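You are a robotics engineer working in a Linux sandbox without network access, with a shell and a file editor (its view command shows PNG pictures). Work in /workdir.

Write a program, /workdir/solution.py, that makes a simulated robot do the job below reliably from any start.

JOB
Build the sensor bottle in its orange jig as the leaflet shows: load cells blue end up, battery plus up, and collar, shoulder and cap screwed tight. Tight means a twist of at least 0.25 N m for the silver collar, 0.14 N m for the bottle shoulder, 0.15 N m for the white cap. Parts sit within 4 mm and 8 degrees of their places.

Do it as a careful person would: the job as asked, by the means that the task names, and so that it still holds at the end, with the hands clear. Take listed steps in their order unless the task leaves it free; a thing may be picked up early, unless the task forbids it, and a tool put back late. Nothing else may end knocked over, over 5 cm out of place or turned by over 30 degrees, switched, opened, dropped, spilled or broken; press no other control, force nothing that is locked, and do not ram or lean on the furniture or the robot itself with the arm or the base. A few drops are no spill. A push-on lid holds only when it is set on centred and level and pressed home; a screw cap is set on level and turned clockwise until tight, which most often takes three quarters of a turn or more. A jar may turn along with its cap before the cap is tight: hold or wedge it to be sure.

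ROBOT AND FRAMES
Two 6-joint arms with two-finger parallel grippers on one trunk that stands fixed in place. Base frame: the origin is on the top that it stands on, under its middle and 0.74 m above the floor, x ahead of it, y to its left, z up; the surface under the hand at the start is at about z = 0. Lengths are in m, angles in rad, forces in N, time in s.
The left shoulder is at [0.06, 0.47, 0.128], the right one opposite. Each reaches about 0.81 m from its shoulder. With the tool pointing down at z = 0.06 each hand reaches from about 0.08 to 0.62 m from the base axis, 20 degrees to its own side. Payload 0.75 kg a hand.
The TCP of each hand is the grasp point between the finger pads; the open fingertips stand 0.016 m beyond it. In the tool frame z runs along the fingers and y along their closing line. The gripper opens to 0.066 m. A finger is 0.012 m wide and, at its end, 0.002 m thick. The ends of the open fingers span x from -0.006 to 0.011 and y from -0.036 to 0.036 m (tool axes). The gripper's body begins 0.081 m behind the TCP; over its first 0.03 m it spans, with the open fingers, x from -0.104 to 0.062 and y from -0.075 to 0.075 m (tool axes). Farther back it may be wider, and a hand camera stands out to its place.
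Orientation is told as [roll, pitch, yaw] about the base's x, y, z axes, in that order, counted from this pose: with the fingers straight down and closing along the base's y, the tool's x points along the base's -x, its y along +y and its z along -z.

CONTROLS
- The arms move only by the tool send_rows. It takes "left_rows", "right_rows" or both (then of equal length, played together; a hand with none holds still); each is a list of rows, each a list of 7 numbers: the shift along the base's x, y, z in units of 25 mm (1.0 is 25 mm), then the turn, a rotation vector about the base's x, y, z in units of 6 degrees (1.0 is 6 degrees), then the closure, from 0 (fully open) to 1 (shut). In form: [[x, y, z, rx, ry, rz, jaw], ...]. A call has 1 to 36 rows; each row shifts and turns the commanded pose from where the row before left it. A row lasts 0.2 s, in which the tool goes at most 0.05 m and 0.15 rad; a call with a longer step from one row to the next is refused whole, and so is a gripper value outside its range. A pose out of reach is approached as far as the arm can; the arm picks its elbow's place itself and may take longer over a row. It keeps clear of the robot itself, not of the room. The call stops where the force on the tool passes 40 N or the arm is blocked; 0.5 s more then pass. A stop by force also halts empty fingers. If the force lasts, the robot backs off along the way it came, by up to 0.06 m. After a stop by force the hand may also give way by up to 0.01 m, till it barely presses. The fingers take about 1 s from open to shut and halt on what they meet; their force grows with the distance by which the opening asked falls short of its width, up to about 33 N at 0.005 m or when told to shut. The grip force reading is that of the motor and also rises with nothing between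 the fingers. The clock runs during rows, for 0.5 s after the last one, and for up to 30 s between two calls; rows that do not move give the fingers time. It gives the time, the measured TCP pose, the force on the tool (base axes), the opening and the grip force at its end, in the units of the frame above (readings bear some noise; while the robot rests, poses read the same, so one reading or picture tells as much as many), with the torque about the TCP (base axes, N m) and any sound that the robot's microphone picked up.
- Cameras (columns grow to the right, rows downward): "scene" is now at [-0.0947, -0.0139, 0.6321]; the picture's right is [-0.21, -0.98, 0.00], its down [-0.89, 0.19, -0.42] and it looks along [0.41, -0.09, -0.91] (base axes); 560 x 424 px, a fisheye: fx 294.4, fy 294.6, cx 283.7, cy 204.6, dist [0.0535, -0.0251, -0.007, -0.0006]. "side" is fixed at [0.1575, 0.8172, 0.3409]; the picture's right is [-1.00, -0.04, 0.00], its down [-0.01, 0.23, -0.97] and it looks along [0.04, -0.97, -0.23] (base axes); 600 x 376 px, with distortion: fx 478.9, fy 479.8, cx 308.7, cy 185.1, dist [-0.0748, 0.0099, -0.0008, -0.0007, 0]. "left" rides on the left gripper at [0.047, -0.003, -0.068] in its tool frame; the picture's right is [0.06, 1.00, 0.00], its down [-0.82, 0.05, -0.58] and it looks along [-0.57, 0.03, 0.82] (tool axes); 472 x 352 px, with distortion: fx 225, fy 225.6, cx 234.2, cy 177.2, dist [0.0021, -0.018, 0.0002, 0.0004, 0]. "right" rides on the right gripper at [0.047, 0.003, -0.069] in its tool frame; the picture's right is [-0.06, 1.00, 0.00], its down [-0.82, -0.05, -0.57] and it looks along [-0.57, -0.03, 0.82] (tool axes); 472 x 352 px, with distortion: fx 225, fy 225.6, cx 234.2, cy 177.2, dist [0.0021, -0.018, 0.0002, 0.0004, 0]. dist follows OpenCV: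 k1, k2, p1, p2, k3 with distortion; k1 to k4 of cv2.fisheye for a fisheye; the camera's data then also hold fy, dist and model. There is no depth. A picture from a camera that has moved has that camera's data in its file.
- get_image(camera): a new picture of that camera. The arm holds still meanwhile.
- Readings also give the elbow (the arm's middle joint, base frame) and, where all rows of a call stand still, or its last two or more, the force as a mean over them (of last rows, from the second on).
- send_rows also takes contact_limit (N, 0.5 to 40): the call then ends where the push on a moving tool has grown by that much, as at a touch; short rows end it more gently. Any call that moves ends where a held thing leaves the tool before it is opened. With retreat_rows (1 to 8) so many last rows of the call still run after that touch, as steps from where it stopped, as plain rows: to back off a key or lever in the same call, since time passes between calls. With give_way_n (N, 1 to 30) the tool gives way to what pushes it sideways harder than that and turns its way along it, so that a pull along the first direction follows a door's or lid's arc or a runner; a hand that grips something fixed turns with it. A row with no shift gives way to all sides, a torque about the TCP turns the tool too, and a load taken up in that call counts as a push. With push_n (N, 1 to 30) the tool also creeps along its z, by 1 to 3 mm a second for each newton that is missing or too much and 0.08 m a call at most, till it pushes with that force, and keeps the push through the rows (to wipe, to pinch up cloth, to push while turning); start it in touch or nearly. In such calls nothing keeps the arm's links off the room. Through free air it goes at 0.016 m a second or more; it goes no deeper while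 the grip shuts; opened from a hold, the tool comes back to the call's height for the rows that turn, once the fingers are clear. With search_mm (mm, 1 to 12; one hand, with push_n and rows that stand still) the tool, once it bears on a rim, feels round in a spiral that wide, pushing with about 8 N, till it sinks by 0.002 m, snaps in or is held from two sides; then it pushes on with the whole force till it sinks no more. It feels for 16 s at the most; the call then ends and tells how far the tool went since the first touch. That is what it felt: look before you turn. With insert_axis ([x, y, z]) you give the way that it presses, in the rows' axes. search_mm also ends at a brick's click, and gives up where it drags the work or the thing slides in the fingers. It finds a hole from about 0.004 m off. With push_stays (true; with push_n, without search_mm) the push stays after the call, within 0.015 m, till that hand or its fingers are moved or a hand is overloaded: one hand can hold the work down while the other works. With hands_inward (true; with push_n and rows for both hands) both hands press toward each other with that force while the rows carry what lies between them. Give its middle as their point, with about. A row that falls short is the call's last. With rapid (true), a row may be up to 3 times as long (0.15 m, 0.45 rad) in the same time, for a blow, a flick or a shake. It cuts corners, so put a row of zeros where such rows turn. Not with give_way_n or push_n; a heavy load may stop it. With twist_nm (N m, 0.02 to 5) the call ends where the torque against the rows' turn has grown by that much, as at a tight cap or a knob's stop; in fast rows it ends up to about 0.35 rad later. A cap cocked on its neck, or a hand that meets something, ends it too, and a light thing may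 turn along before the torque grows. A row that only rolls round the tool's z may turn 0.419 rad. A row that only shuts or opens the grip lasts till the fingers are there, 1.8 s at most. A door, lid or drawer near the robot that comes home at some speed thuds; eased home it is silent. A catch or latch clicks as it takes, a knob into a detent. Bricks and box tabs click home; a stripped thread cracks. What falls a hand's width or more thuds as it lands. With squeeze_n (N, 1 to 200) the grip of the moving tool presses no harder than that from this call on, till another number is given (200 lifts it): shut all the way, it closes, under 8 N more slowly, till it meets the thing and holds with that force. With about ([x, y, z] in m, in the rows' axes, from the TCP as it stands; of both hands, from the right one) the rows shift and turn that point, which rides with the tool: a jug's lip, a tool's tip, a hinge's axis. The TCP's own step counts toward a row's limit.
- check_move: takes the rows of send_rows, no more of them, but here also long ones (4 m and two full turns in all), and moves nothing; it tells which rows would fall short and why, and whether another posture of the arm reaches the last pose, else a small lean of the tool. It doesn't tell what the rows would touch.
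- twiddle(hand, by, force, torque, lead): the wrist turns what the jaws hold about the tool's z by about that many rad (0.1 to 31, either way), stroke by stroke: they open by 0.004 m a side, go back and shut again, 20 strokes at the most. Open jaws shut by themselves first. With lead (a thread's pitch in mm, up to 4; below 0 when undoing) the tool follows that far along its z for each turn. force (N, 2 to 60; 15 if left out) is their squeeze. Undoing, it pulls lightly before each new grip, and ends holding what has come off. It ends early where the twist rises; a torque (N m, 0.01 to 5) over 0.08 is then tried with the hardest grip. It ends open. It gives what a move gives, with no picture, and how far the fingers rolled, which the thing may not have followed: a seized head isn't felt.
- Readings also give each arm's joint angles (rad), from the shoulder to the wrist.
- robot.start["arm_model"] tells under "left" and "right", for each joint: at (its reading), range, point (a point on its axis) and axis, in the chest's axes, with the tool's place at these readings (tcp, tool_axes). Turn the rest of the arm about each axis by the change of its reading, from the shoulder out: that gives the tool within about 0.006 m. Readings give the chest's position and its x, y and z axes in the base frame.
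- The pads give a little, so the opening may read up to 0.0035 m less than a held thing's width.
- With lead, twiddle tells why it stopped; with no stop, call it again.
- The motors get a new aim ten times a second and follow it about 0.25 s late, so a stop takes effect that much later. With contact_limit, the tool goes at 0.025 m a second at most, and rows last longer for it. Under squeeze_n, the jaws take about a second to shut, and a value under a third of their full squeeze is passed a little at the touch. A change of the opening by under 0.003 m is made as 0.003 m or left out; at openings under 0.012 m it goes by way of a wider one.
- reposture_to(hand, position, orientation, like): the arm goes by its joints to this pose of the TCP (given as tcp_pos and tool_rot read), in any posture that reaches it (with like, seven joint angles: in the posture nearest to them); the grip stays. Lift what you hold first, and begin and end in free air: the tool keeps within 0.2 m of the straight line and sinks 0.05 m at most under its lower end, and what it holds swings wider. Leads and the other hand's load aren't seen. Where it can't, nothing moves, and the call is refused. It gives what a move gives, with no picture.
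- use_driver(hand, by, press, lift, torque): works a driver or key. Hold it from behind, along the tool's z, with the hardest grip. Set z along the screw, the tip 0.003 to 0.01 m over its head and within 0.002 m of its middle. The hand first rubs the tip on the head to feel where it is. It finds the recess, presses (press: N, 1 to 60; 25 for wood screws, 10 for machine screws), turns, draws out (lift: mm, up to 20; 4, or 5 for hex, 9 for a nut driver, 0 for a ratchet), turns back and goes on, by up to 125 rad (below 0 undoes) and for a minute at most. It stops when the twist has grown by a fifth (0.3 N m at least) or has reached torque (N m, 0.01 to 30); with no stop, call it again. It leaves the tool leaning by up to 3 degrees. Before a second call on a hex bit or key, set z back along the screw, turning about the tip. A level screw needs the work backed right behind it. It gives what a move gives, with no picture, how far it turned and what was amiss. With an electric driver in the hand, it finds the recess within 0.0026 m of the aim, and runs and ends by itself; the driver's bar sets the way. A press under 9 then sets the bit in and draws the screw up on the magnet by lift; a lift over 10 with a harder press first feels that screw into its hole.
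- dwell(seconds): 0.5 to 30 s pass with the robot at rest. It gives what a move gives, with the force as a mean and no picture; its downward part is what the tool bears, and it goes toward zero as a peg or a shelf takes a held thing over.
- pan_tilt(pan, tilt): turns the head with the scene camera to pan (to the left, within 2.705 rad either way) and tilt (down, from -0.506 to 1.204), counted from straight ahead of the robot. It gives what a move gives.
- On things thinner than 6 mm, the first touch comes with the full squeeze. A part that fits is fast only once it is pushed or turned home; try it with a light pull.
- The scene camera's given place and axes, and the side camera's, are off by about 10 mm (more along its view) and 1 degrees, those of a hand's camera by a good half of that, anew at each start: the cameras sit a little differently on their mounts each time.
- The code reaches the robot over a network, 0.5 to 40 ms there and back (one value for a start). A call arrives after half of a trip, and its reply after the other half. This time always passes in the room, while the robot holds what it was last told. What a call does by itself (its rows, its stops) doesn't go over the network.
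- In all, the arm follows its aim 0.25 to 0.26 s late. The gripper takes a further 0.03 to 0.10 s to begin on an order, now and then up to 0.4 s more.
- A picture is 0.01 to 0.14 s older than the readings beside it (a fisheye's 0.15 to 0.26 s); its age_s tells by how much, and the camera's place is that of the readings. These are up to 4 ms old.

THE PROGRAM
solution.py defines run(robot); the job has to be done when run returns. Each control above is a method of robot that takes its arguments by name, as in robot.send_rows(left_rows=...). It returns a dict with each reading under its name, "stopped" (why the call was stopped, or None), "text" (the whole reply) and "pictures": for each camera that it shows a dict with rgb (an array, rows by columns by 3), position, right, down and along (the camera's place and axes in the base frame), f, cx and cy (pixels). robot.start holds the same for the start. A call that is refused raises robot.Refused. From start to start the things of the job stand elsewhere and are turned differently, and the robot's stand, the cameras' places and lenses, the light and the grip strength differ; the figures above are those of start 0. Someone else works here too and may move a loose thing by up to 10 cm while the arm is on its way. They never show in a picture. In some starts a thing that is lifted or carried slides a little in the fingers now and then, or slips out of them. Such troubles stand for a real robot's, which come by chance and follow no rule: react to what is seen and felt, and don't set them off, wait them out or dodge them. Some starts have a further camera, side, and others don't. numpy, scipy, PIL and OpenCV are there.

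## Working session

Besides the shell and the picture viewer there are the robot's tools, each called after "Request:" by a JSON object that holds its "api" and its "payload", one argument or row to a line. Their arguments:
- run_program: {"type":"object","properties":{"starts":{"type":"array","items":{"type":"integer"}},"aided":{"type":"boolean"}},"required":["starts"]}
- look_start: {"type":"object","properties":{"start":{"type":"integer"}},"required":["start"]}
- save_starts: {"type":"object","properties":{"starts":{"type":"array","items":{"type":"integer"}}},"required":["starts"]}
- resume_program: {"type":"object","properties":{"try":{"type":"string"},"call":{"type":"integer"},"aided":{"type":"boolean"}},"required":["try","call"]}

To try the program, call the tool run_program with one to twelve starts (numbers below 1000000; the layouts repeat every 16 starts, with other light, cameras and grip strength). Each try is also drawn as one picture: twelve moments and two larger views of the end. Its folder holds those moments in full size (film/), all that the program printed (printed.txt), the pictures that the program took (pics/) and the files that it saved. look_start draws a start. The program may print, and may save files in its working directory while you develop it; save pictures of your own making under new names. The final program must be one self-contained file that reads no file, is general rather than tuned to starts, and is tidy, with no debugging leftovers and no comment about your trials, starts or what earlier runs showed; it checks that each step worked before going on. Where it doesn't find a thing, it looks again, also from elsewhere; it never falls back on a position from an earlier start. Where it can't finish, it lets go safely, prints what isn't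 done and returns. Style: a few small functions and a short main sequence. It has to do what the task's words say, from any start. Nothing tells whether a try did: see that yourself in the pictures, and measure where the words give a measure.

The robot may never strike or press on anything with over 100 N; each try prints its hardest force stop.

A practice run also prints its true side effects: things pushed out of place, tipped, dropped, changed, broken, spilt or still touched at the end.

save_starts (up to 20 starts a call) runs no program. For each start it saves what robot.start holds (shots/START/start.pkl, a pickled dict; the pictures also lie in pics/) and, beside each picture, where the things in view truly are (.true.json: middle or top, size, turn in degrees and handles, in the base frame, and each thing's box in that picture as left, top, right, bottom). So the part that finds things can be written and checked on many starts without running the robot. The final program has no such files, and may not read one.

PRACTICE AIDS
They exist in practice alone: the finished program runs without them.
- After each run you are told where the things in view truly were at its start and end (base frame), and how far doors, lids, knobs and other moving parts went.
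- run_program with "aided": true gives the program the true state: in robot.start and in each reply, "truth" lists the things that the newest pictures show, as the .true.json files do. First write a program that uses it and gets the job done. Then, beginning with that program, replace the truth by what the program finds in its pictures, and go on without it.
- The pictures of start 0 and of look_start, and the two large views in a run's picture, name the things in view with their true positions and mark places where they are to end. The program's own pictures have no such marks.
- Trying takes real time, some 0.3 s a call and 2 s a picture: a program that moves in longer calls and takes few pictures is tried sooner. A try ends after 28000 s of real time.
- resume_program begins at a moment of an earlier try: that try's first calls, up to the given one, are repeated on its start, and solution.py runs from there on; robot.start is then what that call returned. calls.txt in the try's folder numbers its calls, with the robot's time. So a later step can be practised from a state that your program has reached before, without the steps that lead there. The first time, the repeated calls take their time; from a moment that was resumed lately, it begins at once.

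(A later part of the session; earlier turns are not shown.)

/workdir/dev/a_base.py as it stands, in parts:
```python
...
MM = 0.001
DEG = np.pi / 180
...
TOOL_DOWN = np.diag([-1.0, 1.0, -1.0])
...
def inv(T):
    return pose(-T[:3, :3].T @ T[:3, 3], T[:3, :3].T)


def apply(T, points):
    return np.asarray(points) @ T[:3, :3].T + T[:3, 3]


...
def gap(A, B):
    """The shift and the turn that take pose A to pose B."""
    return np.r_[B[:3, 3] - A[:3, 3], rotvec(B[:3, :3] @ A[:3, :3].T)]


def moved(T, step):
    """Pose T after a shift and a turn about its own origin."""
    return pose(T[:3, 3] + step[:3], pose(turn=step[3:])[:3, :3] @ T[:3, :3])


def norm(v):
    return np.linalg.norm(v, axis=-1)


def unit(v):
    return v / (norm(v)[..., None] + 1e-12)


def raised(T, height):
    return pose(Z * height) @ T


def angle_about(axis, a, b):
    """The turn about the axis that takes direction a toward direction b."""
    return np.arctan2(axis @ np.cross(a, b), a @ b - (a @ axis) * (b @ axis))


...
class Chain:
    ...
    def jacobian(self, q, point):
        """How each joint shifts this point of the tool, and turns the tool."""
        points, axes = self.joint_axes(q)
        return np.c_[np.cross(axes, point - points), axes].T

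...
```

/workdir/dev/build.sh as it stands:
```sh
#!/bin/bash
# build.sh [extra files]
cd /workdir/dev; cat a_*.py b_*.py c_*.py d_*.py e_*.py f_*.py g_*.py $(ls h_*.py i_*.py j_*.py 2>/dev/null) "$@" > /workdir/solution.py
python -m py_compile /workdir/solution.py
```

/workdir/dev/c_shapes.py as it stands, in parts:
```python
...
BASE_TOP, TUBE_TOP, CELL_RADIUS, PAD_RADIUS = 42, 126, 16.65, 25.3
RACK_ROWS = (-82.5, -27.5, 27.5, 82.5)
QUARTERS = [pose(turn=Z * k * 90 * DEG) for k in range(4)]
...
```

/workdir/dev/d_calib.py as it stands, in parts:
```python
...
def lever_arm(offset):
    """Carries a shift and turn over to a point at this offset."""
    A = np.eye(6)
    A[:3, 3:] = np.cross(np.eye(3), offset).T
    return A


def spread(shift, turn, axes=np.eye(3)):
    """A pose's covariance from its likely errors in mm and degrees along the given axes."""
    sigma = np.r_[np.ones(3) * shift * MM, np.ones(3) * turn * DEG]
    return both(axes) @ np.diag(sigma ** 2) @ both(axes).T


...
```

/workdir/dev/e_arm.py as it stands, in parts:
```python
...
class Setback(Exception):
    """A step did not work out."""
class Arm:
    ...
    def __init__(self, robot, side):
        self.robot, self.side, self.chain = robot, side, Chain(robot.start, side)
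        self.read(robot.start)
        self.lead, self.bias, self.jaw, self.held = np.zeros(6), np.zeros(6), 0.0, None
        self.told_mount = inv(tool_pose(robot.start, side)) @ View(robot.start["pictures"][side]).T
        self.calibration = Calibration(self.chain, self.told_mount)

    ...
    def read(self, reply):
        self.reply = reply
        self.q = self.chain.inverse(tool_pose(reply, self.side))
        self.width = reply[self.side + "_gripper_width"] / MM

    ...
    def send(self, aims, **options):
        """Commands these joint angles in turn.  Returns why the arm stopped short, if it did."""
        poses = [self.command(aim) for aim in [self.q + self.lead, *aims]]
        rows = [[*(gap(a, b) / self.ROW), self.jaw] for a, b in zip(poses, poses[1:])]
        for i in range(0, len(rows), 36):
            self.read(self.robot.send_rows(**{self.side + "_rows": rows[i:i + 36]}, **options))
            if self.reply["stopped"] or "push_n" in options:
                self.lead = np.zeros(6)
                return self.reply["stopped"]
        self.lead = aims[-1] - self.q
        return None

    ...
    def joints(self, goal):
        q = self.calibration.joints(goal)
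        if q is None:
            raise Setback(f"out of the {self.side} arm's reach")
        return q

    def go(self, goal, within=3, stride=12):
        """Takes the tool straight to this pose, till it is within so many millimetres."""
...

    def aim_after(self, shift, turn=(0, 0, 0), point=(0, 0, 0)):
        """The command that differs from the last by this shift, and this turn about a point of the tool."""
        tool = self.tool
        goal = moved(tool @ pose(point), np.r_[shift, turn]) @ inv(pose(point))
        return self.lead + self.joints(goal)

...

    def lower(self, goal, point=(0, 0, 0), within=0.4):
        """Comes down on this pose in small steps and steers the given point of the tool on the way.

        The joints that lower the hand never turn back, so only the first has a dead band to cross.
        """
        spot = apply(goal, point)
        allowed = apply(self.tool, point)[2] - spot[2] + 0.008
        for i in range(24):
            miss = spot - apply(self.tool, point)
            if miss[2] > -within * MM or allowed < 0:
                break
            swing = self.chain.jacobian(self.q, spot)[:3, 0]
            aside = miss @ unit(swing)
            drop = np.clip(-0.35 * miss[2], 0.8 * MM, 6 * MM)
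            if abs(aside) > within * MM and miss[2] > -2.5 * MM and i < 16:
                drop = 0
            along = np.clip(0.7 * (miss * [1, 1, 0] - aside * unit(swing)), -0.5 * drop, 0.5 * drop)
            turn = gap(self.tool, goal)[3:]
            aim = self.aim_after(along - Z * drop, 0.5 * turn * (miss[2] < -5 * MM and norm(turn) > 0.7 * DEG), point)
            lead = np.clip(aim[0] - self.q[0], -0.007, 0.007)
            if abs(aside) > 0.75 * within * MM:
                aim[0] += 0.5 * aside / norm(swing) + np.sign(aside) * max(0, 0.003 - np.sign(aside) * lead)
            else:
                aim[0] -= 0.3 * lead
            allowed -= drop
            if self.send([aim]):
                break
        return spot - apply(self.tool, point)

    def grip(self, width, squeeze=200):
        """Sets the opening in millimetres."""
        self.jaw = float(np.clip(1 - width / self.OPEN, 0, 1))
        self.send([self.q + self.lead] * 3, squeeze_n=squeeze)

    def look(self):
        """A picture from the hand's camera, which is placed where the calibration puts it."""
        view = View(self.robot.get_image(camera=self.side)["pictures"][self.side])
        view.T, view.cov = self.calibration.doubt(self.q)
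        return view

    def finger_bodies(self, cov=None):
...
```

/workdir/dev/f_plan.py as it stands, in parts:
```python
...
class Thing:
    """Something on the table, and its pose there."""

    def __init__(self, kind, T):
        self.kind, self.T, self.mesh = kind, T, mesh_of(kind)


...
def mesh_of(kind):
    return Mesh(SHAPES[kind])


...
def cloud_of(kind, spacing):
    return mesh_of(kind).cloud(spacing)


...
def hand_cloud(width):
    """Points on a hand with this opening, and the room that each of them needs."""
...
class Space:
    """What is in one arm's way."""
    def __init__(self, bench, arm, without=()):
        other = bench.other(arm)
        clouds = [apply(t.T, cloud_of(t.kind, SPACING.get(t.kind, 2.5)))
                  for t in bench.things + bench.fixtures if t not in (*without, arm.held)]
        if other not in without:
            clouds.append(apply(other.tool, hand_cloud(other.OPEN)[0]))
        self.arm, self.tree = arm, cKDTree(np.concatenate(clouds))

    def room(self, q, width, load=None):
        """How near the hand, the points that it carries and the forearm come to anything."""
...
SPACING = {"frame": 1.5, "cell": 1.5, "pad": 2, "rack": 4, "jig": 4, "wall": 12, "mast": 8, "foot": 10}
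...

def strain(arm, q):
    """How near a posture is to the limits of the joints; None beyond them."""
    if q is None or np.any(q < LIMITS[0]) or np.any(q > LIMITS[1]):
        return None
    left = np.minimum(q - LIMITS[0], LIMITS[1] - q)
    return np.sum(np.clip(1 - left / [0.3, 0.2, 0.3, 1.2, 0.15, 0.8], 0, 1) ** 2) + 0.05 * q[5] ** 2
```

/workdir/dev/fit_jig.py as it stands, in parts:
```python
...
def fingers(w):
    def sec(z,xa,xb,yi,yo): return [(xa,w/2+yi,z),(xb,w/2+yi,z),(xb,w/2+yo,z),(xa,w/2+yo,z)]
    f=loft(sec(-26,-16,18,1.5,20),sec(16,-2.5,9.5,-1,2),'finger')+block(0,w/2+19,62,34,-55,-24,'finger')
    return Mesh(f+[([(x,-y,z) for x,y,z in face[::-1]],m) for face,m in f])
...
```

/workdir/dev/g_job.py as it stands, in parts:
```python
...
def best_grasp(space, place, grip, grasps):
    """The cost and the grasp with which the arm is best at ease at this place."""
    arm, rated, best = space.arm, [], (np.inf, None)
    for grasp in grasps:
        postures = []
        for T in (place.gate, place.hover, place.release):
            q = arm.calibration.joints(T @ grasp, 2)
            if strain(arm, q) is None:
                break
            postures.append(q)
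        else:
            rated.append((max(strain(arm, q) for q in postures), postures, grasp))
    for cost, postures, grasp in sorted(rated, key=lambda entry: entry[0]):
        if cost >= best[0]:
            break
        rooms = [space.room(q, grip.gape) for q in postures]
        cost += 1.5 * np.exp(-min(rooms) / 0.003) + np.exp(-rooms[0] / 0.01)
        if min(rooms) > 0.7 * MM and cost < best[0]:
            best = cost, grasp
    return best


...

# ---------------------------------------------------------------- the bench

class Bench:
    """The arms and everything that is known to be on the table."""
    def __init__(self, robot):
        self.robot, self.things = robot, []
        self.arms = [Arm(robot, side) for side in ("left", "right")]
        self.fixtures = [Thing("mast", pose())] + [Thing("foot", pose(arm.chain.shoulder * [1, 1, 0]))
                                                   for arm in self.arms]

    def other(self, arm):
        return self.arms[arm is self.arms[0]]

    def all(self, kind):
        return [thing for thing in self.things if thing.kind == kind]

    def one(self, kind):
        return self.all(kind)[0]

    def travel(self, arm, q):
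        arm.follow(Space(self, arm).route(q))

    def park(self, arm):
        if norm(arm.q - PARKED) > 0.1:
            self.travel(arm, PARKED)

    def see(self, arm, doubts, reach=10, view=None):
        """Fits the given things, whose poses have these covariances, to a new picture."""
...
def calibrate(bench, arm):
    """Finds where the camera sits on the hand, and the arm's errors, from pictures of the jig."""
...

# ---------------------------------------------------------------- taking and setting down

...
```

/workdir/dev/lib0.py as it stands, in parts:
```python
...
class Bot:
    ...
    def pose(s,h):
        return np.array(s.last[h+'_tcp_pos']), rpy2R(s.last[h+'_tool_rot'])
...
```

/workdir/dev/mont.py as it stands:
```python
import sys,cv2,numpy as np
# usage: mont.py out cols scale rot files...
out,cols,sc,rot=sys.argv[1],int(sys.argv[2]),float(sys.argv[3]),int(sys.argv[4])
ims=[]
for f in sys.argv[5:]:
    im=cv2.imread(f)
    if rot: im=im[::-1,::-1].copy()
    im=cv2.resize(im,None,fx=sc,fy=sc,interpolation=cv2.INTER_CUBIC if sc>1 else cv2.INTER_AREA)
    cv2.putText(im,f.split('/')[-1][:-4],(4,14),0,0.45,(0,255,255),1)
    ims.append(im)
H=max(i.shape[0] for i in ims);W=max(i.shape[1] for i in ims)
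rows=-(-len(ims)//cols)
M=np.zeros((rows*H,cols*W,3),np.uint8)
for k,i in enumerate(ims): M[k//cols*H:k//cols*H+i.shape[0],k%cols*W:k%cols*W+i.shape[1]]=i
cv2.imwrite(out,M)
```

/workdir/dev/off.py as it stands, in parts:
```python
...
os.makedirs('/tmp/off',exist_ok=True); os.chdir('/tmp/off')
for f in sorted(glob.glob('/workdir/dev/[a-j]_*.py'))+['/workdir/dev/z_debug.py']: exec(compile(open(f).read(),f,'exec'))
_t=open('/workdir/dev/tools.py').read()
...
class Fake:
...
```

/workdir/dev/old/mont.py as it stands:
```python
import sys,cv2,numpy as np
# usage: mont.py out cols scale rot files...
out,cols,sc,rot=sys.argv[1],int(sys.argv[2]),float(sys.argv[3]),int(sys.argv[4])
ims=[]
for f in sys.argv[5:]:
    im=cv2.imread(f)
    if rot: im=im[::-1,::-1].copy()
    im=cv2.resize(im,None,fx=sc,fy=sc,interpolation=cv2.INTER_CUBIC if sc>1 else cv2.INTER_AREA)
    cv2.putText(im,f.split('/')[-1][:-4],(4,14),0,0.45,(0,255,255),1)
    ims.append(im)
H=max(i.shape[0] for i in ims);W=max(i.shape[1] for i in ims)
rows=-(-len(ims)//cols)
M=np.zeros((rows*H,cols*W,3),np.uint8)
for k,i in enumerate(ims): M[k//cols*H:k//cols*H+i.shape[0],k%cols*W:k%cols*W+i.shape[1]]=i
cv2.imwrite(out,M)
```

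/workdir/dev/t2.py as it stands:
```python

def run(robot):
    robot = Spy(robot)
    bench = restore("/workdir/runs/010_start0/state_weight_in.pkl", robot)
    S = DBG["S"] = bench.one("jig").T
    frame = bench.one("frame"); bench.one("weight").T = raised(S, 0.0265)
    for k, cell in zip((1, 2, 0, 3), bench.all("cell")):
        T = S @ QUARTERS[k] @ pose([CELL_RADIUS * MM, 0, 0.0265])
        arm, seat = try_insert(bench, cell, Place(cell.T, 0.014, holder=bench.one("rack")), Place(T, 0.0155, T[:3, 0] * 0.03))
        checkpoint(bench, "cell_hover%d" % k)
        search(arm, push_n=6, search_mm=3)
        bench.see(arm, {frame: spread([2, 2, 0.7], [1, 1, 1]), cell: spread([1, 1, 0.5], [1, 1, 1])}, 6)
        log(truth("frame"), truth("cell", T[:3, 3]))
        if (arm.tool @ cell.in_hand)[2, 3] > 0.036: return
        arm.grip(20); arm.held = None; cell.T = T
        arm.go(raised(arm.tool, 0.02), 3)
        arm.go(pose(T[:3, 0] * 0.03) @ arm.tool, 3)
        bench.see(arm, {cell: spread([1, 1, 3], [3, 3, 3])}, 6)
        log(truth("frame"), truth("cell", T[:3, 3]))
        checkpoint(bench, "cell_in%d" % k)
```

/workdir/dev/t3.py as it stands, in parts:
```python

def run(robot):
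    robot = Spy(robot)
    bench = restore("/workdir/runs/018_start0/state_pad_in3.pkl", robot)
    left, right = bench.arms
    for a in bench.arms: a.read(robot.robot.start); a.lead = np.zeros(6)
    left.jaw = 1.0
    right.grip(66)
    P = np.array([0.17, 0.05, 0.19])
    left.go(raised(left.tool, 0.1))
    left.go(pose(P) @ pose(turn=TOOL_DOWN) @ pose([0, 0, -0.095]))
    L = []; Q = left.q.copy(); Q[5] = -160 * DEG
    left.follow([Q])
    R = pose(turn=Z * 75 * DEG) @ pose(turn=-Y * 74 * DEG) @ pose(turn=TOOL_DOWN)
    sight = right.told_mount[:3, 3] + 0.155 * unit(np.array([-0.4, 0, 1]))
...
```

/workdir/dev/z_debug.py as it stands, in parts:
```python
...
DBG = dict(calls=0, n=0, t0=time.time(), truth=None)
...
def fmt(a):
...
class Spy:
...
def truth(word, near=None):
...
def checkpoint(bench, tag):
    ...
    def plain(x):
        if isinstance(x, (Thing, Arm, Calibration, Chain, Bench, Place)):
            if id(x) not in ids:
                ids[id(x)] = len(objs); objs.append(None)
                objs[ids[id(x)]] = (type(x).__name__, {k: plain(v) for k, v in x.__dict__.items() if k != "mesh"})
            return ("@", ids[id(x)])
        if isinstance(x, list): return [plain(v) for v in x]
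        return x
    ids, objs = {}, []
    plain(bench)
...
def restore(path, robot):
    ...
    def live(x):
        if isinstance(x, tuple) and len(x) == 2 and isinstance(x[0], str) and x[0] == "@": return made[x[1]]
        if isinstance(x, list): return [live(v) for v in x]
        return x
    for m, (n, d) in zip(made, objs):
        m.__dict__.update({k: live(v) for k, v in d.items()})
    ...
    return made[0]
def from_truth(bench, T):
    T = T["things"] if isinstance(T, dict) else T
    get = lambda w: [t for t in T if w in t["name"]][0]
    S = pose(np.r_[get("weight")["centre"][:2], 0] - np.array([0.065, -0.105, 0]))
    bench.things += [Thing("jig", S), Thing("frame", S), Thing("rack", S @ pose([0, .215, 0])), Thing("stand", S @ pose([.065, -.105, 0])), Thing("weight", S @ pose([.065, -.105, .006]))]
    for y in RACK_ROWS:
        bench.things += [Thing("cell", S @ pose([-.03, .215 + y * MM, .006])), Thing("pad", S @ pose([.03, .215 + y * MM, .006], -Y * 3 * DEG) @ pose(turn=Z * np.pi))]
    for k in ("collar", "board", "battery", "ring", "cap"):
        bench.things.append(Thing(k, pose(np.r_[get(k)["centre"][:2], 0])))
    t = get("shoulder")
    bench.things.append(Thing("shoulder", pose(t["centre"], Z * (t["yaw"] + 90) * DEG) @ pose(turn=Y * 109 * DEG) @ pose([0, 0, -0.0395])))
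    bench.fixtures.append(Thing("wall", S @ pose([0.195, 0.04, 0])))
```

```bash
cd /workdir/dev; mkdir -p old; mv g_job.py t1.py t2.py t3.py t_servo.py fit_*.py kin_an.py lib0.py old/
python - <<'EOF'
s=open('e_arm.py').read()
a=s.index("    def aim_after"); b=s.index("    def grip(")
s=s[:a]+'''    def lower(self, goal, point=(0, 0, 0), within=0.4):
        """Comes down on this pose in small steps, steering the given point of the tool, till it is
        there or stands on something.  Returns how far above the pose it has stopped.

        The joints that lower the hand never turn back, so only the first has a dead band to cross.
        """
        spot = apply(goal, point)
        slopes = self.chain.jacobian(self.q, spot)
        swing, pressing = slopes[:3, 0], -slopes[2] @ self.lead - np.abs(slopes[2]) @ self.BAND
        for i in range(40):
            tool = self.tool
            miss, turn = spot - apply(tool, point), gap(tool, goal)[3:]
            if miss[2] > -within * MM or pressing > 8 * MM:
                break
            aside, drop = miss @ unit(swing), np.clip(-0.35 * miss[2], 0.8 * MM, 6 * MM)
            if abs(aside) > within * MM and miss[2] > -2.5 * MM and i < 16:
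                drop = 0
            along = np.clip(0.7 * (miss * [1, 1, 0] - aside * unit(swing)), -0.5 * drop, 0.5 * drop)
            turn *= 0.5 * (miss[2] < -5 * MM and norm(turn) > 0.7 * DEG)
            aim = self.lead + self.joints(moved(tool @ pose(point), np.r_[along - Z * drop, turn]) @ inv(pose(point)))
            lead = np.clip(aim[0] - self.q[0], -0.007, 0.007)
            if abs(aside) > 0.75 * within * MM:
                aim[0] += 0.5 * aside / norm(swing) + np.sign(aside) * max(0, 0.003 - np.sign(aside) * lead)
            else:
                aim[0] -= 0.3 * lead
            if self.send([aim]):
                break
            sunk = apply(tool, point)[2] - apply(self.tool, point)[2]
            pressing = max(min(pressing, 0), pressing + drop - 2 * max(sunk, 0))
        return apply(self.tool, point)[2] - spot[2]

    def roll(self, angle):
        """Turns the wrist alone, clockwise as seen from above."""
        steps = np.linspace(0, angle, int(abs(angle) / 0.14) + 2)[1:]
        self.send([self.q + self.lead + np.eye(6)[5] * self.spin * step for step in steps])

    @property
    def twist(self):
        return self.reply[self.side + "_wrist_torque"][2]

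'''+s[b:]
s=s.replace('''        self.told_mount = inv(''','''        self.spin = np.sign(self.chain.axes[5] @ self.chain.tool[:3, 2])
        self.told_mount = inv(''')
s=s.replace('''if self.reply["stopped"] or "push_n" in options:''','''if self.reply["stopped"]:''')
open('e_arm.py','w').write(s)
EOF
cat > g_grips.py <<'EOF'


# ---------------------------------------------------------------- choosing arms and grips

class Grip:
    """How a kind of part is pinched.  Sizes are in millimetres, angles in degrees.

    Each hold is the hand's tilt toward its camera's side and the point of the fingers (x, z) that
    lies on the part's axis at the given height; the first hold is preferred.  The grasps of one
    family differ only by a turn under which the part looks the same.
    """

    def __init__(self, width, gape, height, holds, sides=(0,), alike=15, off_axis=0):
        self.width, self.gape, self.families = width, gape, []
        for rank, (tilt, x, z) in enumerate(holds):
            hand = (pose(np.array([0, 0, height]) * MM, -Y * tilt * DEG) @ pose(turn=TOOL_DOWN)
                    @ pose(-np.array([x, 0, z]) * MM))
            for side in sides:
                grasps = [pose(X * off_axis * MM, Z * (side + yaw) * DEG) @ hand for yaw in range(0, 360, alike)]
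                self.families.append((0.12 * rank, tilt, grasps))


GRIPS = {
    "weight": Grip(14, 30, 104, [(tilt, 3, 9) for tilt in (10, 0, 20, 30, 40)]),
    "cell": Grip(12, 20, 57, [(-4, 8, 11), (-12, 6, 11), (22, 0.5, 11), (30, 1, 11), (-20, 6, 11),
                              (40, 1.5, 11), (-30, 5, 11), (50, 2, 11)], alike=180),
    "pad": Grip(7.5, 13, 85, [(tilt, 3, 12.5) for tilt in (5, 0, 10, -5, 15, -10, -15, 20)], (90, 270), 360, 2),
    "collar": Grip(50, 66, 17, [(0, 1, 8), (15, 3, 8), (30, 3, 8)]),
    "board": Grip(30.6, 46, 9, [(tilt, 3, 12) for tilt in (0, 10, 20, 30)]),
    "battery": Grip(24.2, 40, 16.5, [(tilt, 3, 13) for tilt in (0, 10, 20, 30)]),
    "shoulder": Grip(25.8, 42, 70, [(0, 1, 7), (20, 3, 10)] + [
        (tilt, 3, 10) for tilt in (74, -64, 82, -74, -56, -82, 109, -109, 95, -95)]),
    "ring": Grip(42.4, 58, 5, [(tilt, 3, 13.5) for tilt in (0, 10, 20, 30)]),
    "cap": Grip(33.6, 50, 9, [(0, 1, 11), (15, 3, 11), (30, 3, 11)]),
}
LYING = pose([-0.0245, 0, 0.0378], Y * 109 * DEG)


class Place:
    """Where a part rests, and on or in what.

    The part has to rise by the depth to come free, and comes and goes by way of the gate.
    It is let go the drop above its rest.  On a thread, it needs the twist to be tight.
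    """

    def __init__(self, T, depth=0.008, holder=None, way_out=Z * 0.012, drop=0, twist=0):
        self.T, self.depth, self.holder, self.drop, self.twist = T, depth, holder, drop, twist
        self.release, self.hover = raised(T, drop), raised(T, depth + 0.008)
        self.gate = pose(way_out) @ self.hover


def best_grasp(space, place, gape, grasps):
    """The cost and the grasp with which the arm is best at ease at this place."""
    arm, rated, best = space.arm, [], (np.inf, None)
    for grasp in grasps:
        if apply(place.release @ grasp, hand_cloud(gape)[0][::10])[:, 2].min() < 0:
            continue
        postures = []
        for T in (place.release, place.gate, place.hover):
            postures.append(arm.calibration.joints(T @ grasp, 2))
            if strain(postures[-1]) is None:
                break
        else:
            rated.append((max(map(strain, postures)), postures, grasp))
    for cost, postures, grasp in sorted(rated, key=lambda entry: entry[0]):
        if cost >= best[0] - 0.1:
            break
        if space.room(postures[0], gape) > 0.7 * MM:
            rooms = [space.room(q, gape) for q in postures]
            cost += 1.5 * np.exp(-min(rooms) / 0.003) + np.exp(-rooms[1] / 0.01)
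            if min(rooms) > 0.7 * MM and cost < best[0]:
                best = cost, grasp
    return best


def free_spots(bench, part, count=5):
    """Well spread points on the table that lie clear of all other things, best for both arms first."""
    grid = np.mgrid[-0.1:0.5:0.02, -0.4:0.4:0.02, 0:1].reshape(3, -1).T
    others = np.concatenate([thing.cloud for thing in bench.things + bench.fixtures if thing is not part])
    clear = cKDTree(others[others[:, 2] < 0.15] * [1, 1, 0]).query(grid)[0]
    far = np.array([norm((grid - arm.chain.shoulder)[:, :2]) for arm in bench.arms])
    worth = np.minimum(clear, 0.1) - 0.5 * np.maximum(far.max(0), 0.52) - 1e3 * (clear < 0.05)
    worth -= np.maximum(0, 0.12 - grid[:, 0]) + 2 * np.maximum(0, 0.3 - far.min(0))
    spots = []
    for _ in range(count):
        spots.append(grid[worth.argmax()])
        worth -= norm(grid - spots[-1]) < 0.07
    return spots


def stopovers(bench, part):
    """Places where the part can wait for another grip or the other arm."""
    if part.kind in bench.sockets:
        taken = [thing.place for thing in bench.things]
        return [socket for socket in bench.sockets[part.kind] if socket not in taken]
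    places = [Place(pose(spot)) for spot in free_spots(bench, part)]
    if part.T[2, 2] < 0.5:
        places += [Place(place.T @ turn @ LYING) for place in places[:3] for turn in QUARTERS]
    return places


def next_leg(bench, part, target):
    """The first leg of the easiest way to the target: the arm, its grasps for taking and putting, and where to."""
    grip, spaces = GRIPS[part.kind], [Space(bench, arm, [part, *bench.arms]) for arm in bench.arms]

    @cache
    def ease(place, space, family):
        _, tilt, grasps = grip.families[family]
        return (np.inf, None) if place.twist and tilt else best_grasp(space, place, grip.gape, grasps)

    def leg(source, goal, limit):
        found = None
        for family, (cost, _, _) in enumerate(grip.families):
            for space in spaces:
                if cost < limit and cost + ease(source, space, family)[0] < limit:
                    (taking, take), (putting, put) = ease(source, space, family), ease(goal, space, family)
                    if cost + taking + putting < limit:
                        limit, found = cost + taking + putting, (space.arm, take, put, goal)
        return limit, found

    costs, firsts = {place: np.inf for place in [target, *stopovers(bench, part)]}, {}
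    place, spent = part.place, 0
    while place is not target:
        for goal in costs:
            limit = min(costs[goal], costs[target]) - spent - STOPOVER * (goal is not target)
            cost, found = leg(place, goal, limit)
            if found:
                costs[goal], firsts[goal] = spent + cost + STOPOVER * (goal is not target), firsts.get(place, found)
        place = min(costs, key=costs.get)
        spent = costs.pop(place)
        if spent == np.inf:
            raise Setback(f"no way to bring the {part.kind} to its place")
    note("plan", None, None, part.kind, spent, firsts[target][0].side, "direct" if firsts[target][3] is target else firsts[target][3].T[:3, 2:].T / MM, "tilt %.0f" % (np.arctan2(firsts[target][1][2, 0], -firsts[target][1][2, 2]) / DEG))
    return firsts[target]


STOPOVER = 1.5
EOF
python - <<'EOF'
s=open('/workdir/dev/f_plan.py').read()
s=s.replace('''    """Something on the table, and its pose there."""

    def __init__(self, kind, T):
        self.kind, self.T, self.mesh = kind, T, mesh_of(kind)
''','''    """Something on the table: its pose, and for a part, the place where it rests."""

    def __init__(self, kind, T, place=None):
        self.kind, self.T, self.place, self.mesh = kind, T, place, mesh_of(kind)

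    @property
    def cloud(self):
        return apply(self.T, cloud_of(self.kind, SPACING.get(self.kind, 2.5)))
''')
s=s.replace('''        clouds = [apply(t.T, cloud_of(t.kind, SPACING.get(t.kind, 2.5)))
                  for t in bench.things + bench.fixtures if t not in (*without, arm.held)]''','''        clouds = [thing.cloud for thing in bench.things + bench.fixtures if thing not in (*without, arm.held)]''')
s=s.replace("def strain(arm, q):","def strain(q):")
open('/workdir/dev/f_plan.py','w').write(s)
o=open('/workdir/dev/old/g_job.py').read()
b=o[o.index("# ---------------------------------------------------------------- the bench"):o.index("# ---------------------------------------------------------------- taking and")]
b=b.replace("strain(arm, ","strain(").replace("self.robot, self.things = robot, []","self.robot, self.things, self.sockets = robot, [], {}")
open('/workdir/dev/h_bench.py','w').write("\n\n"+b.rstrip()+"\n")
EOF
cat > i_steps.py <<'EOF'


# ---------------------------------------------------------------- taking and putting

STANDING = spread([6, 6, 1], [0.5, 0.5, 0.5])
ROLLING = spread([6, 6, 1], [1, 1, 8])
IN_SOCKET = spread([4, 4, 1], [5, 5, 6])
SEATED = spread([2, 2, 0.7], [0.4, 0.4, 1])
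PECKS = [0.35 * MM * np.sqrt(i) * np.array([np.cos(2.4 * i), np.sin(2.4 * i), 0]) for i in range(14)]


def in_fingers(arm, scale=1.0):
    """How a held part may lie otherwise than thought: it slides and swivels between the pads."""
    A = lever_arm(arm.tool[:3, :3] @ (arm.held.in_hand[:3, 3] - [0, 0, 0.01]))
    return A @ spread([1.5, 0.8, 1.5], [1.5, 3, 2], arm.tool[:3, :3]) @ A.T * scale ** 2


def spot(bench, arm, part, doubt, reach):
    """Finds the part near where it is thought to be."""
    body = bench.see(arm, {part: doubt}, reach)[part]
    if body.match < 0.45:
        raise Setback(f"the {part.kind} is not where it was")
    part.T = body.place


def pinch(arm, part, grasp):
    """Comes down on the part and shuts the fingers on it."""
    note("lowered", None, None, arm.lower(part.T @ grasp, within=0.8) / MM, gap(arm.tool, part.T @ grasp))
    part.in_hand = inv(arm.tool) @ part.T
    arm.grip(0)
    arm.held = part
    note("gripped", None, None, arm.width)
    feel_hold(arm)


def feel_hold(arm):
    if not -3.5 < arm.width - GRIPS[arm.held.kind].width < 2.5:
        raise Setback(f"the fingers do not hold the {arm.held.kind}")


def check_hold(bench, arm):
    """Looks how the held part lies in the fingers."""
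    feel_hold(arm)
    body = bench.see(arm, {arm.held: in_fingers(arm)}, 8)[arm.held]
    arm.held.in_hand = arm.calibration.mount @ body.T


def take(bench, arm, part, grasp):
    place = part.place
    doubt = IN_SOCKET if place.holder else STANDING if part.T[2, 2] > 0.5 else ROLLING
    bench.park(bench.other(arm))
    arm.grip(GRIPS[part.kind].gape)
    bench.travel(arm, arm.joints(place.gate @ grasp))
    spot(bench, arm, part, doubt, 20)
    arm.go(raised(part.T, 0.018) @ grasp, 2)
    spot(bench, arm, part, doubt, 6)
    pinch(arm, part, grasp)
    part.place = None
    arm.go(pose(place.gate[:3, 3] - place.T[:3, 3]) @ arm.tool, 4)
    check_hold(bench, arm)


def line_up(bench, arm, place):
    """Looks at the held part and its holder together.  Returns the pose that the part is to take."""
    part, holder = arm.held, place.holder
    feel_hold(arm)
    if holder is None:
        return place.T
    bodies = bench.see(arm, {holder: SEATED, part: in_fingers(arm, 0.5)}, 6)
    part.in_hand = arm.calibration.mount @ bodies[part].T
    return bodies[holder].place @ inv(holder.T) @ place.T


def put(bench, arm, place):
    """Sets the held part into its place.  Where it meets the rim, it is tried again a little aside."""
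    part = arm.held
    bench.travel(arm, arm.joints(place.gate @ inv(part.in_hand)))
    check_hold(bench, arm)
    for offset in PECKS:
        arm.go(raised(place.hover, 0.003) @ inv(part.in_hand), 2)
        seat = line_up(bench, arm, place)
        goal, foot = seat @ pose(offset) @ inv(part.in_hand), part.in_hand[:3, 3]
        arm.lower(raised(goal, place.depth + MM), foot)
        note("mouth", None, None, gap(seat, arm.tool @ part.in_hand))
        floor = place.drop or -4 * MM
        height = floor + arm.lower(raised(goal, floor), foot, 1.5)
        note("PECK", None, None, part.kind, "height %.1f" % (height / MM), gap(seat, arm.tool @ part.in_hand), arm.reply[arm.side + "_force"])
        if height < place.drop + min(place.depth / 2, 4 * MM):
            part.T, part.place = place.T, place
            return
    raise Setback(f"the {part.kind} does not go into its place")


def let_go(arm):
    """Opens the fingers and lifts them off the part."""
    part, arm.held = arm.held, None
    arm.go(raised(arm.tool, 0.0005), 0.4)
    arm.grip(GRIPS[part.kind].gape)
    arm.go(raised(arm.tool, 0.02), 3)


# ---------------------------------------------------------------- screwing

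def turn_stroke(arm, tight):
    """Turns the held part clockwise as far as the wrist goes.  Returns the twists felt on the way."""
    twists = []
    while arm.spin * (arm.q[5] + arm.lead[5]) < 2.75 and not (twists and twists[-1] > tight):
        arm.roll(15 * DEG if len(twists) > 1 and twists[-1] < tight - 0.15 else 3 * DEG)
        feel_hold(arm)
        twists.append(arm.twist)
    return twists


def regrip(bench, arm, part):
    """Winds the open hand back and takes the part again, centred."""
    bench.travel(arm, np.r_[arm.q[:5], -2.7 * arm.spin])
    spot(bench, arm, part, SEATED, 6)
    upright = pose(part.T[:3, 3])
    grasp = pose(turn=Z * angle_about(Z, Y, arm.tool[:3, 1])) @ GRIPS[part.kind].families[0][2][0]
    part.T = upright
    pinch(arm, part, grasp)


def screw(bench, arm, part):
    free = 0.1
    for stroke in range(6):
        tight = free + 1.25 * part.place.twist
        twists = turn_stroke(arm, tight)
        note("stroke", None, None, part.kind, np.round(np.array(twists) * 100).astype(int), part.T[:3, 3] / MM, arm.tool[:3, 3] / MM)
        let_go(arm)
        if twists[-1] > tight:
            return
        regrip(bench, arm, part)
    raise Setback(f"the {part.kind} does not get tight")


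def install(bench, part, target):
    while part.place is not target:
        arm, take_grasp, put_grasp, place = next_leg(bench, part, target)
        take(bench, arm, part, take_grasp)
        part.in_hand = part.in_hand @ take_grasp @ inv(put_grasp)
        put(bench, arm, place)
        screw(bench, arm, part) if place.twist else let_go(arm)
        body = bench.see(arm, {part: IN_SOCKET}, 8)[part]
        note("placed", None, None, part.kind, gap(place.T, body.place), truth(part.kind, place.T[:3, 3] + Z * 0.03), truth("frame"))
EOF
python - <<'EOF'
s=open('/workdir/dev/z_debug.py').read()
a=s.index("def from_truth")
s=s[:a]+'''def from_truth(bench, T):
    T = T["things"] if isinstance(T, dict) else T
    get = lambda w: [t for t in T if w in t["name"]][0]
    S = pose(np.r_[get("weight")["centre"][:2], 0] - np.array([0.065, -0.105, 0]))
    rack, stand = Thing("rack", S @ pose([0, .215, 0])), Thing("stand", S @ pose([.065, -.105, 0]))
    bench.things += [Thing("jig", S), Thing("frame", S), rack, stand]
    bench.sockets = {"weight": [Place(raised(stand.T, 0.006), 0.019, stand)],
        "cell": [Place(rack.T @ pose([-.03, y * MM, .006]), 0.014, rack, drop=0.005) for y in RACK_ROWS],
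        "pad": [Place(rack.T @ pose([.03, y * MM, .006], Z * np.pi), 0.014, rack, drop=0.005) for y in RACK_ROWS]}
    bench.things += [Thing(k, p.T @ pose(turn=Y * 3 * DEG * (k == "pad")), p) for k, ps in bench.sockets.items() for p in ps]
    for k in ("collar", "board", "battery", "ring", "cap"):
        P = pose(np.r_[get(k)["centre"][:2], 0])
        bench.things.append(Thing(k, P, Place(P)))
    t = get("shoulder")
    P = pose(t["centre"], Z * (t["yaw"] + 90) * DEG) @ pose(turn=Y * 109 * DEG) @ pose([0, 0, -0.0395])
    bench.things.append(Thing("shoulder", P, Place(P)))
    bench.fixtures.append(Thing("wall", S @ pose([0.195, 0.04, 0])))
def top_steps(bench):
    frame, collar, board, shoulder = map(bench.one, ("frame", "collar", "board", "shoulder"))
    F = frame.T
    yield collar, Place(raised(F, 0.1225), 0.016, frame, twist=0.25)
    collar.T = raised(F, 0.118)
    yield board, Place(raised(F, 0.1432), 0.0038, collar)
    yield bench.one("battery"), Place(raised(F, 0.1452), 0.011, board)
    yield shoulder, Place(raised(F, 0.127), 0.04, collar, Z * 0.004, twist=0.14)
    shoulder.T = raised(F, 0.123)
    yield bench.one("ring"), Place(raised(F, 0.1812), 0.021, shoulder)
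    yield bench.one("cap"), Place(raised(F, 0.192), 0.01, shoulder, twist=0.15)
def low_steps(bench):
    frame = bench.one("frame"); F = raised(frame.T, 0.0265)
    yield bench.one("weight"), Place(F, 0.0995, frame, drop=0.004)
    turns = sorted(QUARTERS, key=lambda turn: -norm(apply(F @ turn, X * 0.03) - bench.arms[0].chain.shoulder))
    for kind, radius in (("cell", CELL_RADIUS), ("pad", PAD_RADIUS)):
        for part, turn in zip(bench.all(kind), turns):
            yield part, Place(F @ turn @ pose(X * radius * MM), 0.0155, frame, (F @ turn)[:3, 0] * 0.03, drop=0.006)
'''
s=s.replace('''        if isinstance(x, list): return [plain(v) for v in x]
''','''        if isinstance(x, list): return [plain(v) for v in x]
        if isinstance(x, dict): return {k: plain(v) for k, v in x.items()}
''').replace('''        if isinstance(x, list): return [live(v) for v in x]
''','''        if isinstance(x, list): return [live(v) for v in x]
        if isinstance(x, dict): return {k: live(v) for k, v in x.items()}
''')
open('/workdir/dev/z_debug.py','w').write(s)
EOF
cat > plan_all.py <<'EOF'
exec(open('/workdir/dev/off.py').read())
import itertools
def note(tag,v,b,*a): print('  ',*[fmt(x) for x in a],end='',flush=True)
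for n in map(int,sys.argv[2:]):
    bench=Bench(Fake(n)); T=json.load(open(glob.glob(f'/workdir/shots/{n}/pics/*scene.true.json')[0]))
    from_truth(bench,T); print('\nLAYOUT',n,end='')
    for part,target in itertools.chain(low_steps(bench),top_steps(bench)):
        t0=time.time()
        if sys.argv[1]=='all' or part.kind in sys.argv[1]:
            print()
            try:
                while part.place is not target:
                    arm,g0,g1,place=next_leg(bench,part,target); part.place,part.T=place,place.T
            except Setback as e: print('  FAIL',e,end='')
            print('  %.0fs'%(time.time()-t0),end='')
        part.place,part.T=target,target.T
EOF
python - <<'EOF'
exec(open('/workdir/dev/off.py').read())
print(pose([0,0,.025])@pose(turn=Y*109*DEG)@pose([0,0,-.0395])*1000)
EOF
(python plan_all.py all 0 2 > /tmp/p0.txt 2>&1 &  python plan_all.py all 3 10 > /tmp/p1.txt 2>&1; wait); cat /tmp/p0.txt /tmp/p1.txt | tr -d '\n' | sed 's/LAYOUT/\nLAYOUT/g; s/  */ /g'
```

```text
[[-325.6    0.   945.5  -37.3]
 [   0.  1000.     0.     0. ]
 [-945.5    0.  -325.6   37.9]
 [   0.     0.     0.  1000. ]]

LAYOUT 0 weight 0.40 right direct tilt -10 2s cell 1.86 right direct tilt -40 0s cell 0.50 left direct tilt 4 0s cell 0.58 left direct tilt 4 0s cell 0.67 left direct tilt -22 0s pad 1.93 right direct tilt -20 0s pad 1.27 left direct tilt -5 0s pad 0.73 left direct tilt -5 0s pad 1.02 left direct tilt -5 1s collar 0.54 right direct tilt 0 1s board 1.32 right direct tilt 0 3s battery 0.36 right direct tilt 0 2s FAIL no way to bring the shoulder to its place 0s ring 0.84 right direct tilt 0 2s cap 1.09 right direct tilt 0 1s
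LAYOUT 2 weight 0.40 left direct tilt -10 2s cell 0.42 left direct tilt 4 0s cell 0.46 left direct tilt 4 0s cell 0.57 left direct tilt 4 0s cell 0.98 left direct tilt 12 0s pad 0.77 left direct tilt -5 1s pad 1.07 left direct tilt -5 1s pad 0.76 left direct tilt -5 1s pad 1.07 left direct tilt -5 1s collar 0.22 left direct tilt 0 1s board 1.37 left direct tilt 0 3s battery 0.62 right direct tilt -20 2s shoulder 2.40 right [[ 0. 0. 1000.] [ 140. -40. 0.]] tilt -74 shoulder 0.10 left direct tilt 0 4s ring 1.15 left direct tilt -10 2s cap 4.52 right [[ 0. 0. 1000.] [ 160. -60. 0.]] tilt -30 cap 0.63 left direct tilt 0 8s
LAYOUT 3 weight 0.40 right direct tilt -10 1s cell 0.70 right direct tilt -22 1s cell 0.64 right direct tilt 12 0s cell 2.35 left [[ 0. 0. 1000. ] [ 275. 12.5 6. ]] tilt 4 cell 0.64 right direct tilt 4 2s cell 0.65 left direct tilt -22 0s pad 1.17 right direct tilt -5 1s pad 1.95 right direct tilt -15 1s pad 2.38 left direct tilt -20 2s pad 2.52 left [[ 0. 0. 1000. ] [ 335. 12.5 6. ]] tilt -5 pad 0.87 right direct tilt -5 2s collar 0.24 right direct tilt 0 0s board 1.32 right direct tilt 0 5s battery 0.45 right direct tilt 0 2s shoulder 2.74 right [[ 0. 0. 1000.] [ 160. -160. 0.]] tilt -74 shoulder 0.10 right direct tilt 0 7s ring 0.91 right direct tilt 0 1s cap 1.24 right direct tilt 0 1s
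LAYOUT 10 weight 0.66 right direct tilt -20 2s cell 0.71 left direct tilt 4 0s cell 0.45 left direct tilt 4 0s cell 0.58 left direct tilt 4 0s cell 0.69 left direct tilt -22 0s pad 0.80 left direct tilt -5 1s pad 1.07 left direct tilt -5 1s pad 0.75 left direct tilt -5 1s pad 1.08 left direct tilt -5 1s collar 0.18 left direct tilt 0 1s board 1.67 right direct tilt -10 2s battery 0.69 right direct tilt -20 2s shoulder 3.63 left [[ 0. 0. 1000.] [ 140. 180. 0.]] tilt 64 shoulder 1.12 left direct tilt 0 7s ring 1.54 left direct tilt -20 1s cap 3.25 right [[ 0. 0. 1000.] [ 160. -40. 0.]] tilt 0 cap 0.83 left direct tilt 0 7s
```

```bash
cd /workdir/dev; python - <<'EOF'
s=open('g_grips.py').read()
s=s.replace("(74, -64, 82, -74, -56, -82, 109, -109, 95, -95)","(74, -64, 82, -74, -56, -82, 109, -109, 95, -95, 122, -122, 135, -135)").replace("pose([-0.0245, 0, 0.0378]","pose([-0.0373, 0, 0.0379]")
s=s.replace("np.arctan2(firsts[target][1][2, 0],","np.arctan2(-firsts[target][1][2, 0],")
open('g_grips.py','w').write(s)
EOF
(python plan_all.py shoulder,cap,collar 0 1 4 5 6 7 8 > /tmp/p0.txt 2>&1 &  python plan_all.py shoulder,cap,collar 9 11 12 13 14 15 > /tmp/p1.txt 2>&1; wait); cat /tmp/p0.txt /tmp/p1.txt | tr -d '\n' | sed 's/LAYOUT/\nLAYOUT/g; s/  */ /g'
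cat > t5.py <<'EOF'

def run(robot):
    robot = Spy(robot)
    bench = Bench(robot)
    from_truth(bench, DBG["truth"])
    for arm in bench.arms: bench.park(arm)
    for arm in bench.arms: calibrate(bench, arm)
    checkpoint(bench, "calibrated")
    for part, target in top_steps(bench):
        install(bench, part, target)
        checkpoint(bench, part.kind)
EOF
./build.sh z_debug.py t5.py
```

```text
LAYOUT 0 collar 0.54 right direct tilt -0 1s FAIL no way to bring the shoulder to its place 1s cap 1.09 right direct tilt -0 1s
LAYOUT 1 collar 0.22 right direct tilt -0 0s shoulder 2.75 right [[ 0. 0. 1000.] [ 120. -140. 0.]] tilt 74 shoulder 0.16 right direct tilt -0 4s cap 1.18 right direct tilt -0 1s
LAYOUT 4 collar 0.50 right direct tilt -0 1s shoulder 2.82 right [[ 0. 0. 1000.] [ 120. -80. 0.]] tilt 74 shoulder 0.10 right direct tilt -0 7s cap 0.64 right direct tilt -0 2s
LAYOUT 5 collar 1.96 left [[ 0. 0. 1000.] [ 120. 60. 0.]] tilt -0 collar 0.18 right direct tilt -0 3s shoulder 2.74 right [[ 0. 0. 1000.] [ 120. -140. 0.]] tilt 74 shoulder 0.10 right direct tilt -0 7s cap 0.63 right direct tilt -0 1s
LAYOUT 6 collar 0.33 right direct tilt -0 1s shoulder 6.87 right [[ -0. -945.5 -325.6] [ 120. 97.3 37.9]] tilt -122 shoulder 2.63 left [[ 0. 0. 1000.] [ 120. 60. 0.]] tilt 74 shoulder 0.10 right direct tilt -0 16s cap 1.49 right direct tilt -0 2s
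LAYOUT 7 collar 0.18 right direct tilt -0 0s shoulder 4.06 left [[ 0. 0. 1000.] [ 120. 60. 0.]] tilt 74 shoulder 0.17 right direct tilt -0 6s cap 4.19 right [[ 0. 0. 1000.] [ 120. 60. 0.]] tilt 30 cap 0.64 right direct tilt -0 6s
LAYOUT 8 collar 0.18 right direct tilt -0 1s shoulder 2.87 right [[ 0. 0. 1000.] [ 160. -160. 0.]] tilt -64 shoulder 0.11 right direct tilt -0 6s cap 0.63 right direct tilt -0 1s
LAYOUT 9 collar 0.25 right direct tilt -0 0s shoulder 7.51 right [[-945.5 0. -325.6] [ 157.3 -160. 37.9]] tilt 122 shoulder 2.77 right [[ 0. 0. 1000.] [ 120. -160. 0.]] tilt 74 shoulder 0.10 right direct tilt -0 15s cap 0.71 right direct tilt -0 1s
LAYOUT 11 collar 0.23 right direct tilt -0 0s shoulder 3.36 right [[ 0. 0. 1000.] [ 120. -140. 0.]] tilt 74 shoulder 0.17 right direct tilt -0 7s cap 1.07 right direct tilt -0 1s
LAYOUT 12 collar 0.19 left direct tilt -0 0s shoulder 6.64 left [[ -0. -945.5 -325.6] [ 120. 97.3 37.9]] tilt 122 shoulder 2.74 left [[ 0. 0. 1000.] [ 100. 140. 0.]] tilt 74 shoulder 0.10 left direct tilt -0 12s cap 3.09 right [[ 0. 0. 1000.] [ 140. -100. 0.]] tilt -0 cap 0.69 left direct tilt -0 6s
LAYOUT 13 collar 0.22 left direct tilt -0 0s shoulder 4.34 right [[ 0. 0. 1000.] [ 120. -140. 0.]] tilt -64 shoulder 0.16 right direct tilt -0 8s cap 1.02 right direct tilt -0 1s
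LAYOUT 14 collar 0.46 left direct tilt -0 1s shoulder 6.09 right [[ -0. -945.5 -325.6] [ 280. 37.3 37.9]] tilt -109 shoulder 2.84 right [[ 0. 0. 1000.] [ 120. -140. 0.]] tilt -64 shoulder 0.18 right direct tilt -0 15s cap 0.93 right direct tilt -0 1s
LAYOUT 15 collar 0.22 right direct tilt -0 1s shoulder 2.62 right [[ 0. 0. 1000.] [ 180. -80. 0.]] tilt 74 shoulder 0.19 left direct tilt -0 6s FAIL no way to bring the cap to its place 1s
```

Request:
{"api": "run_program", "payload": {
  "starts": [0],
  "aided": true
}}

```text
start 0: the program crashed; ended at 130 s after 61 calls; force stops 0; side effects: sb collar is still touched; picture: runs/027_start0/film.png
truly, at the start (base frame, m): load cell middle [0.225, 0.277, 0.038], turned 0.0 degrees; black grip pad middle [0.281, 0.277, 0.051], turned 180.0 degrees; load cell middle [0.225, 0.222, 0.038], turned 0.0 degrees; black grip pad middle [0.281, 0.222, 0.051], turned 180.0 degrees; load cell middle [0.225, 0.167, 0.038], turned 0.0 degrees; black grip pad middle [0.281, 0.167, 0.051], turned 180.0 degrees; load cell middle [0.225, 0.112, 0.038], turned 0.0 degrees; black grip pad middle [0.281, 0.112, 0.051], turned 180.0 degrees; brass weight middle [0.32, -0.125, 0.062], turned -90.0 degrees; purple sensor board middle [0.304, -0.31, 0.007], turned -175.0 degrees; yellow battery middle [0.205, -0.256, 0.011], turned 74.0 degrees; teal light ring middle [0.118, -0.112, 0.005], turned 55.0 degrees; silver collar middle [0.147, 0.007, 0.015], turned 7.0 degrees; bottle shoulder middle [0.362, -0.014, 0.025], turned 66.0 degrees; white cap middle [0.192, -0.125, 0.009], turned -129.0 degrees; bottle frame middle [0.255, -0.02, 0.066], turned -90.0 degrees
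truly, at the end (base frame, m): load cell middle [0.225, 0.277, 0.038], turned 0.0 degrees; black grip pad middle [0.281, 0.277, 0.051], turned 180.0 degrees; load cell middle [0.225, 0.222, 0.038], turned 0.0 degrees; black grip pad middle [0.281, 0.222, 0.051], turned 180.0 degrees; load cell middle [0.225, 0.167, 0.038], turned 0.0 degrees; black grip pad middle [0.281, 0.167, 0.051], turned 180.0 degrees; load cell middle [0.225, 0.112, 0.038], turned 0.0 degrees; black grip pad middle [0.281, 0.112, 0.051], turned 180.0 degrees; brass weight middle [0.32, -0.125, 0.062], turned -90.0 degrees; purple sensor board middle [0.304, -0.31, 0.007], turned -175.0 degrees; yellow battery middle [0.205, -0.256, 0.011], turned 74.0 degrees; teal light ring middle [0.118, -0.112, 0.005], turned 55.0 degrees; silver collar middle [0.149, 0.006, 0.015], turned 8.0 degrees; bottle shoulder middle [0.362, -0.014, 0.025], turned 66.0 degrees; white cap middle [0.192, -0.125, 0.009], turned -129.0 degrees; bottle frame middle [0.255, -0.02, 0.066], turned -90.0 degrees
truly, parts that move: oscilloscope scale knob turns from 0 (shut) to 270 (open) degrees: 0 at the start, 0 to 0 on the way, 0 at the end
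Traceback (most recent call last):
  File "solution.py", line 1345, in run
    install(bench, part, target)
    ~~~~~~~^^^^^^^^^^^^^^^^^^^^^
  File "solution.py", line 1210, in install
    take(bench, arm, part, take_grasp)
    ~~~~^^^^^^^^^^^^^^^^^^^^^^^^^^^^^^
  File "solution.py", line 1127, in take
    pinch(arm, part, grasp)
    ~~~~~^^^^^^^^^^^^^^^^^^
  File "solution.py", line 1103, in pinch
    feel_hold(arm)
    ~~~~~~~~~^^^^^
  File "solution.py", line 1108, in feel_hold
    raise Setback(f"the fingers do not hold the {arm.held.kind}")
<run_path>.Setback: the fingers do not hold the collar
```

```bash
cd /workdir; cut -c1-230 runs/027_start0/log.txt | grep -v "calibrate\ \| see \|gripped"
```

```text
  27 === checkpoint calibrated real 50 s
  27 plan collar 0.23 left direct tilt -0
  60 lowered 0.92 [[-0.5 -0.2 -0.9] mm [ 0.2  0.1 -0.1] deg]grep: warning: stray \ before white space
```

```bash
cd /workdir; tail -5 runs/027_start0/log.txt | cut -c1-200; tail -32 runs/027_start0/calls.txt | awk '{printf "%s:%s ",$1,$4}'; python dev/mont.py /tmp/m.png 3 0.5 0 $(ls runs/027_start0/ov/*.jpg | tail -3)
```

```text
  27 plan collar 0.23 left direct tilt -0
  30 see collar [[-0.8  1.5 -1.3] mm [0.3 0.1 0. ] deg] 0.82/421
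  35 see collar [[-0.2 -0.1 -0.3] mm [ 0.1 -0.   0. ] deg] 0.84/466
  60 lowered 0.92 [[-0.5 -0.2 -0.9] mm [ 0.2  0.1 -0.1] deg]
  61 gripped 61.20
30:get_image 31:send_rows 32:send_rows 33:send_rows 34:send_rows 35:get_image 36:send_rows 37:send_rows 38:send_rows 39:send_rows 40:send_rows 41:send_rows 42:send_rows 43:send_rows 44:send_rows 45:send_rows 46:send_rows 47:send_rows 48:send_rows 49:send_rows 50:send_rows 51:send_rows 52:send_rows 53:send_rows 54:send_rows 55:send_rows 56:send_rows 57:send_rows 58:send_rows 59:send_rows 60:send_rows 61:send_rows 
```

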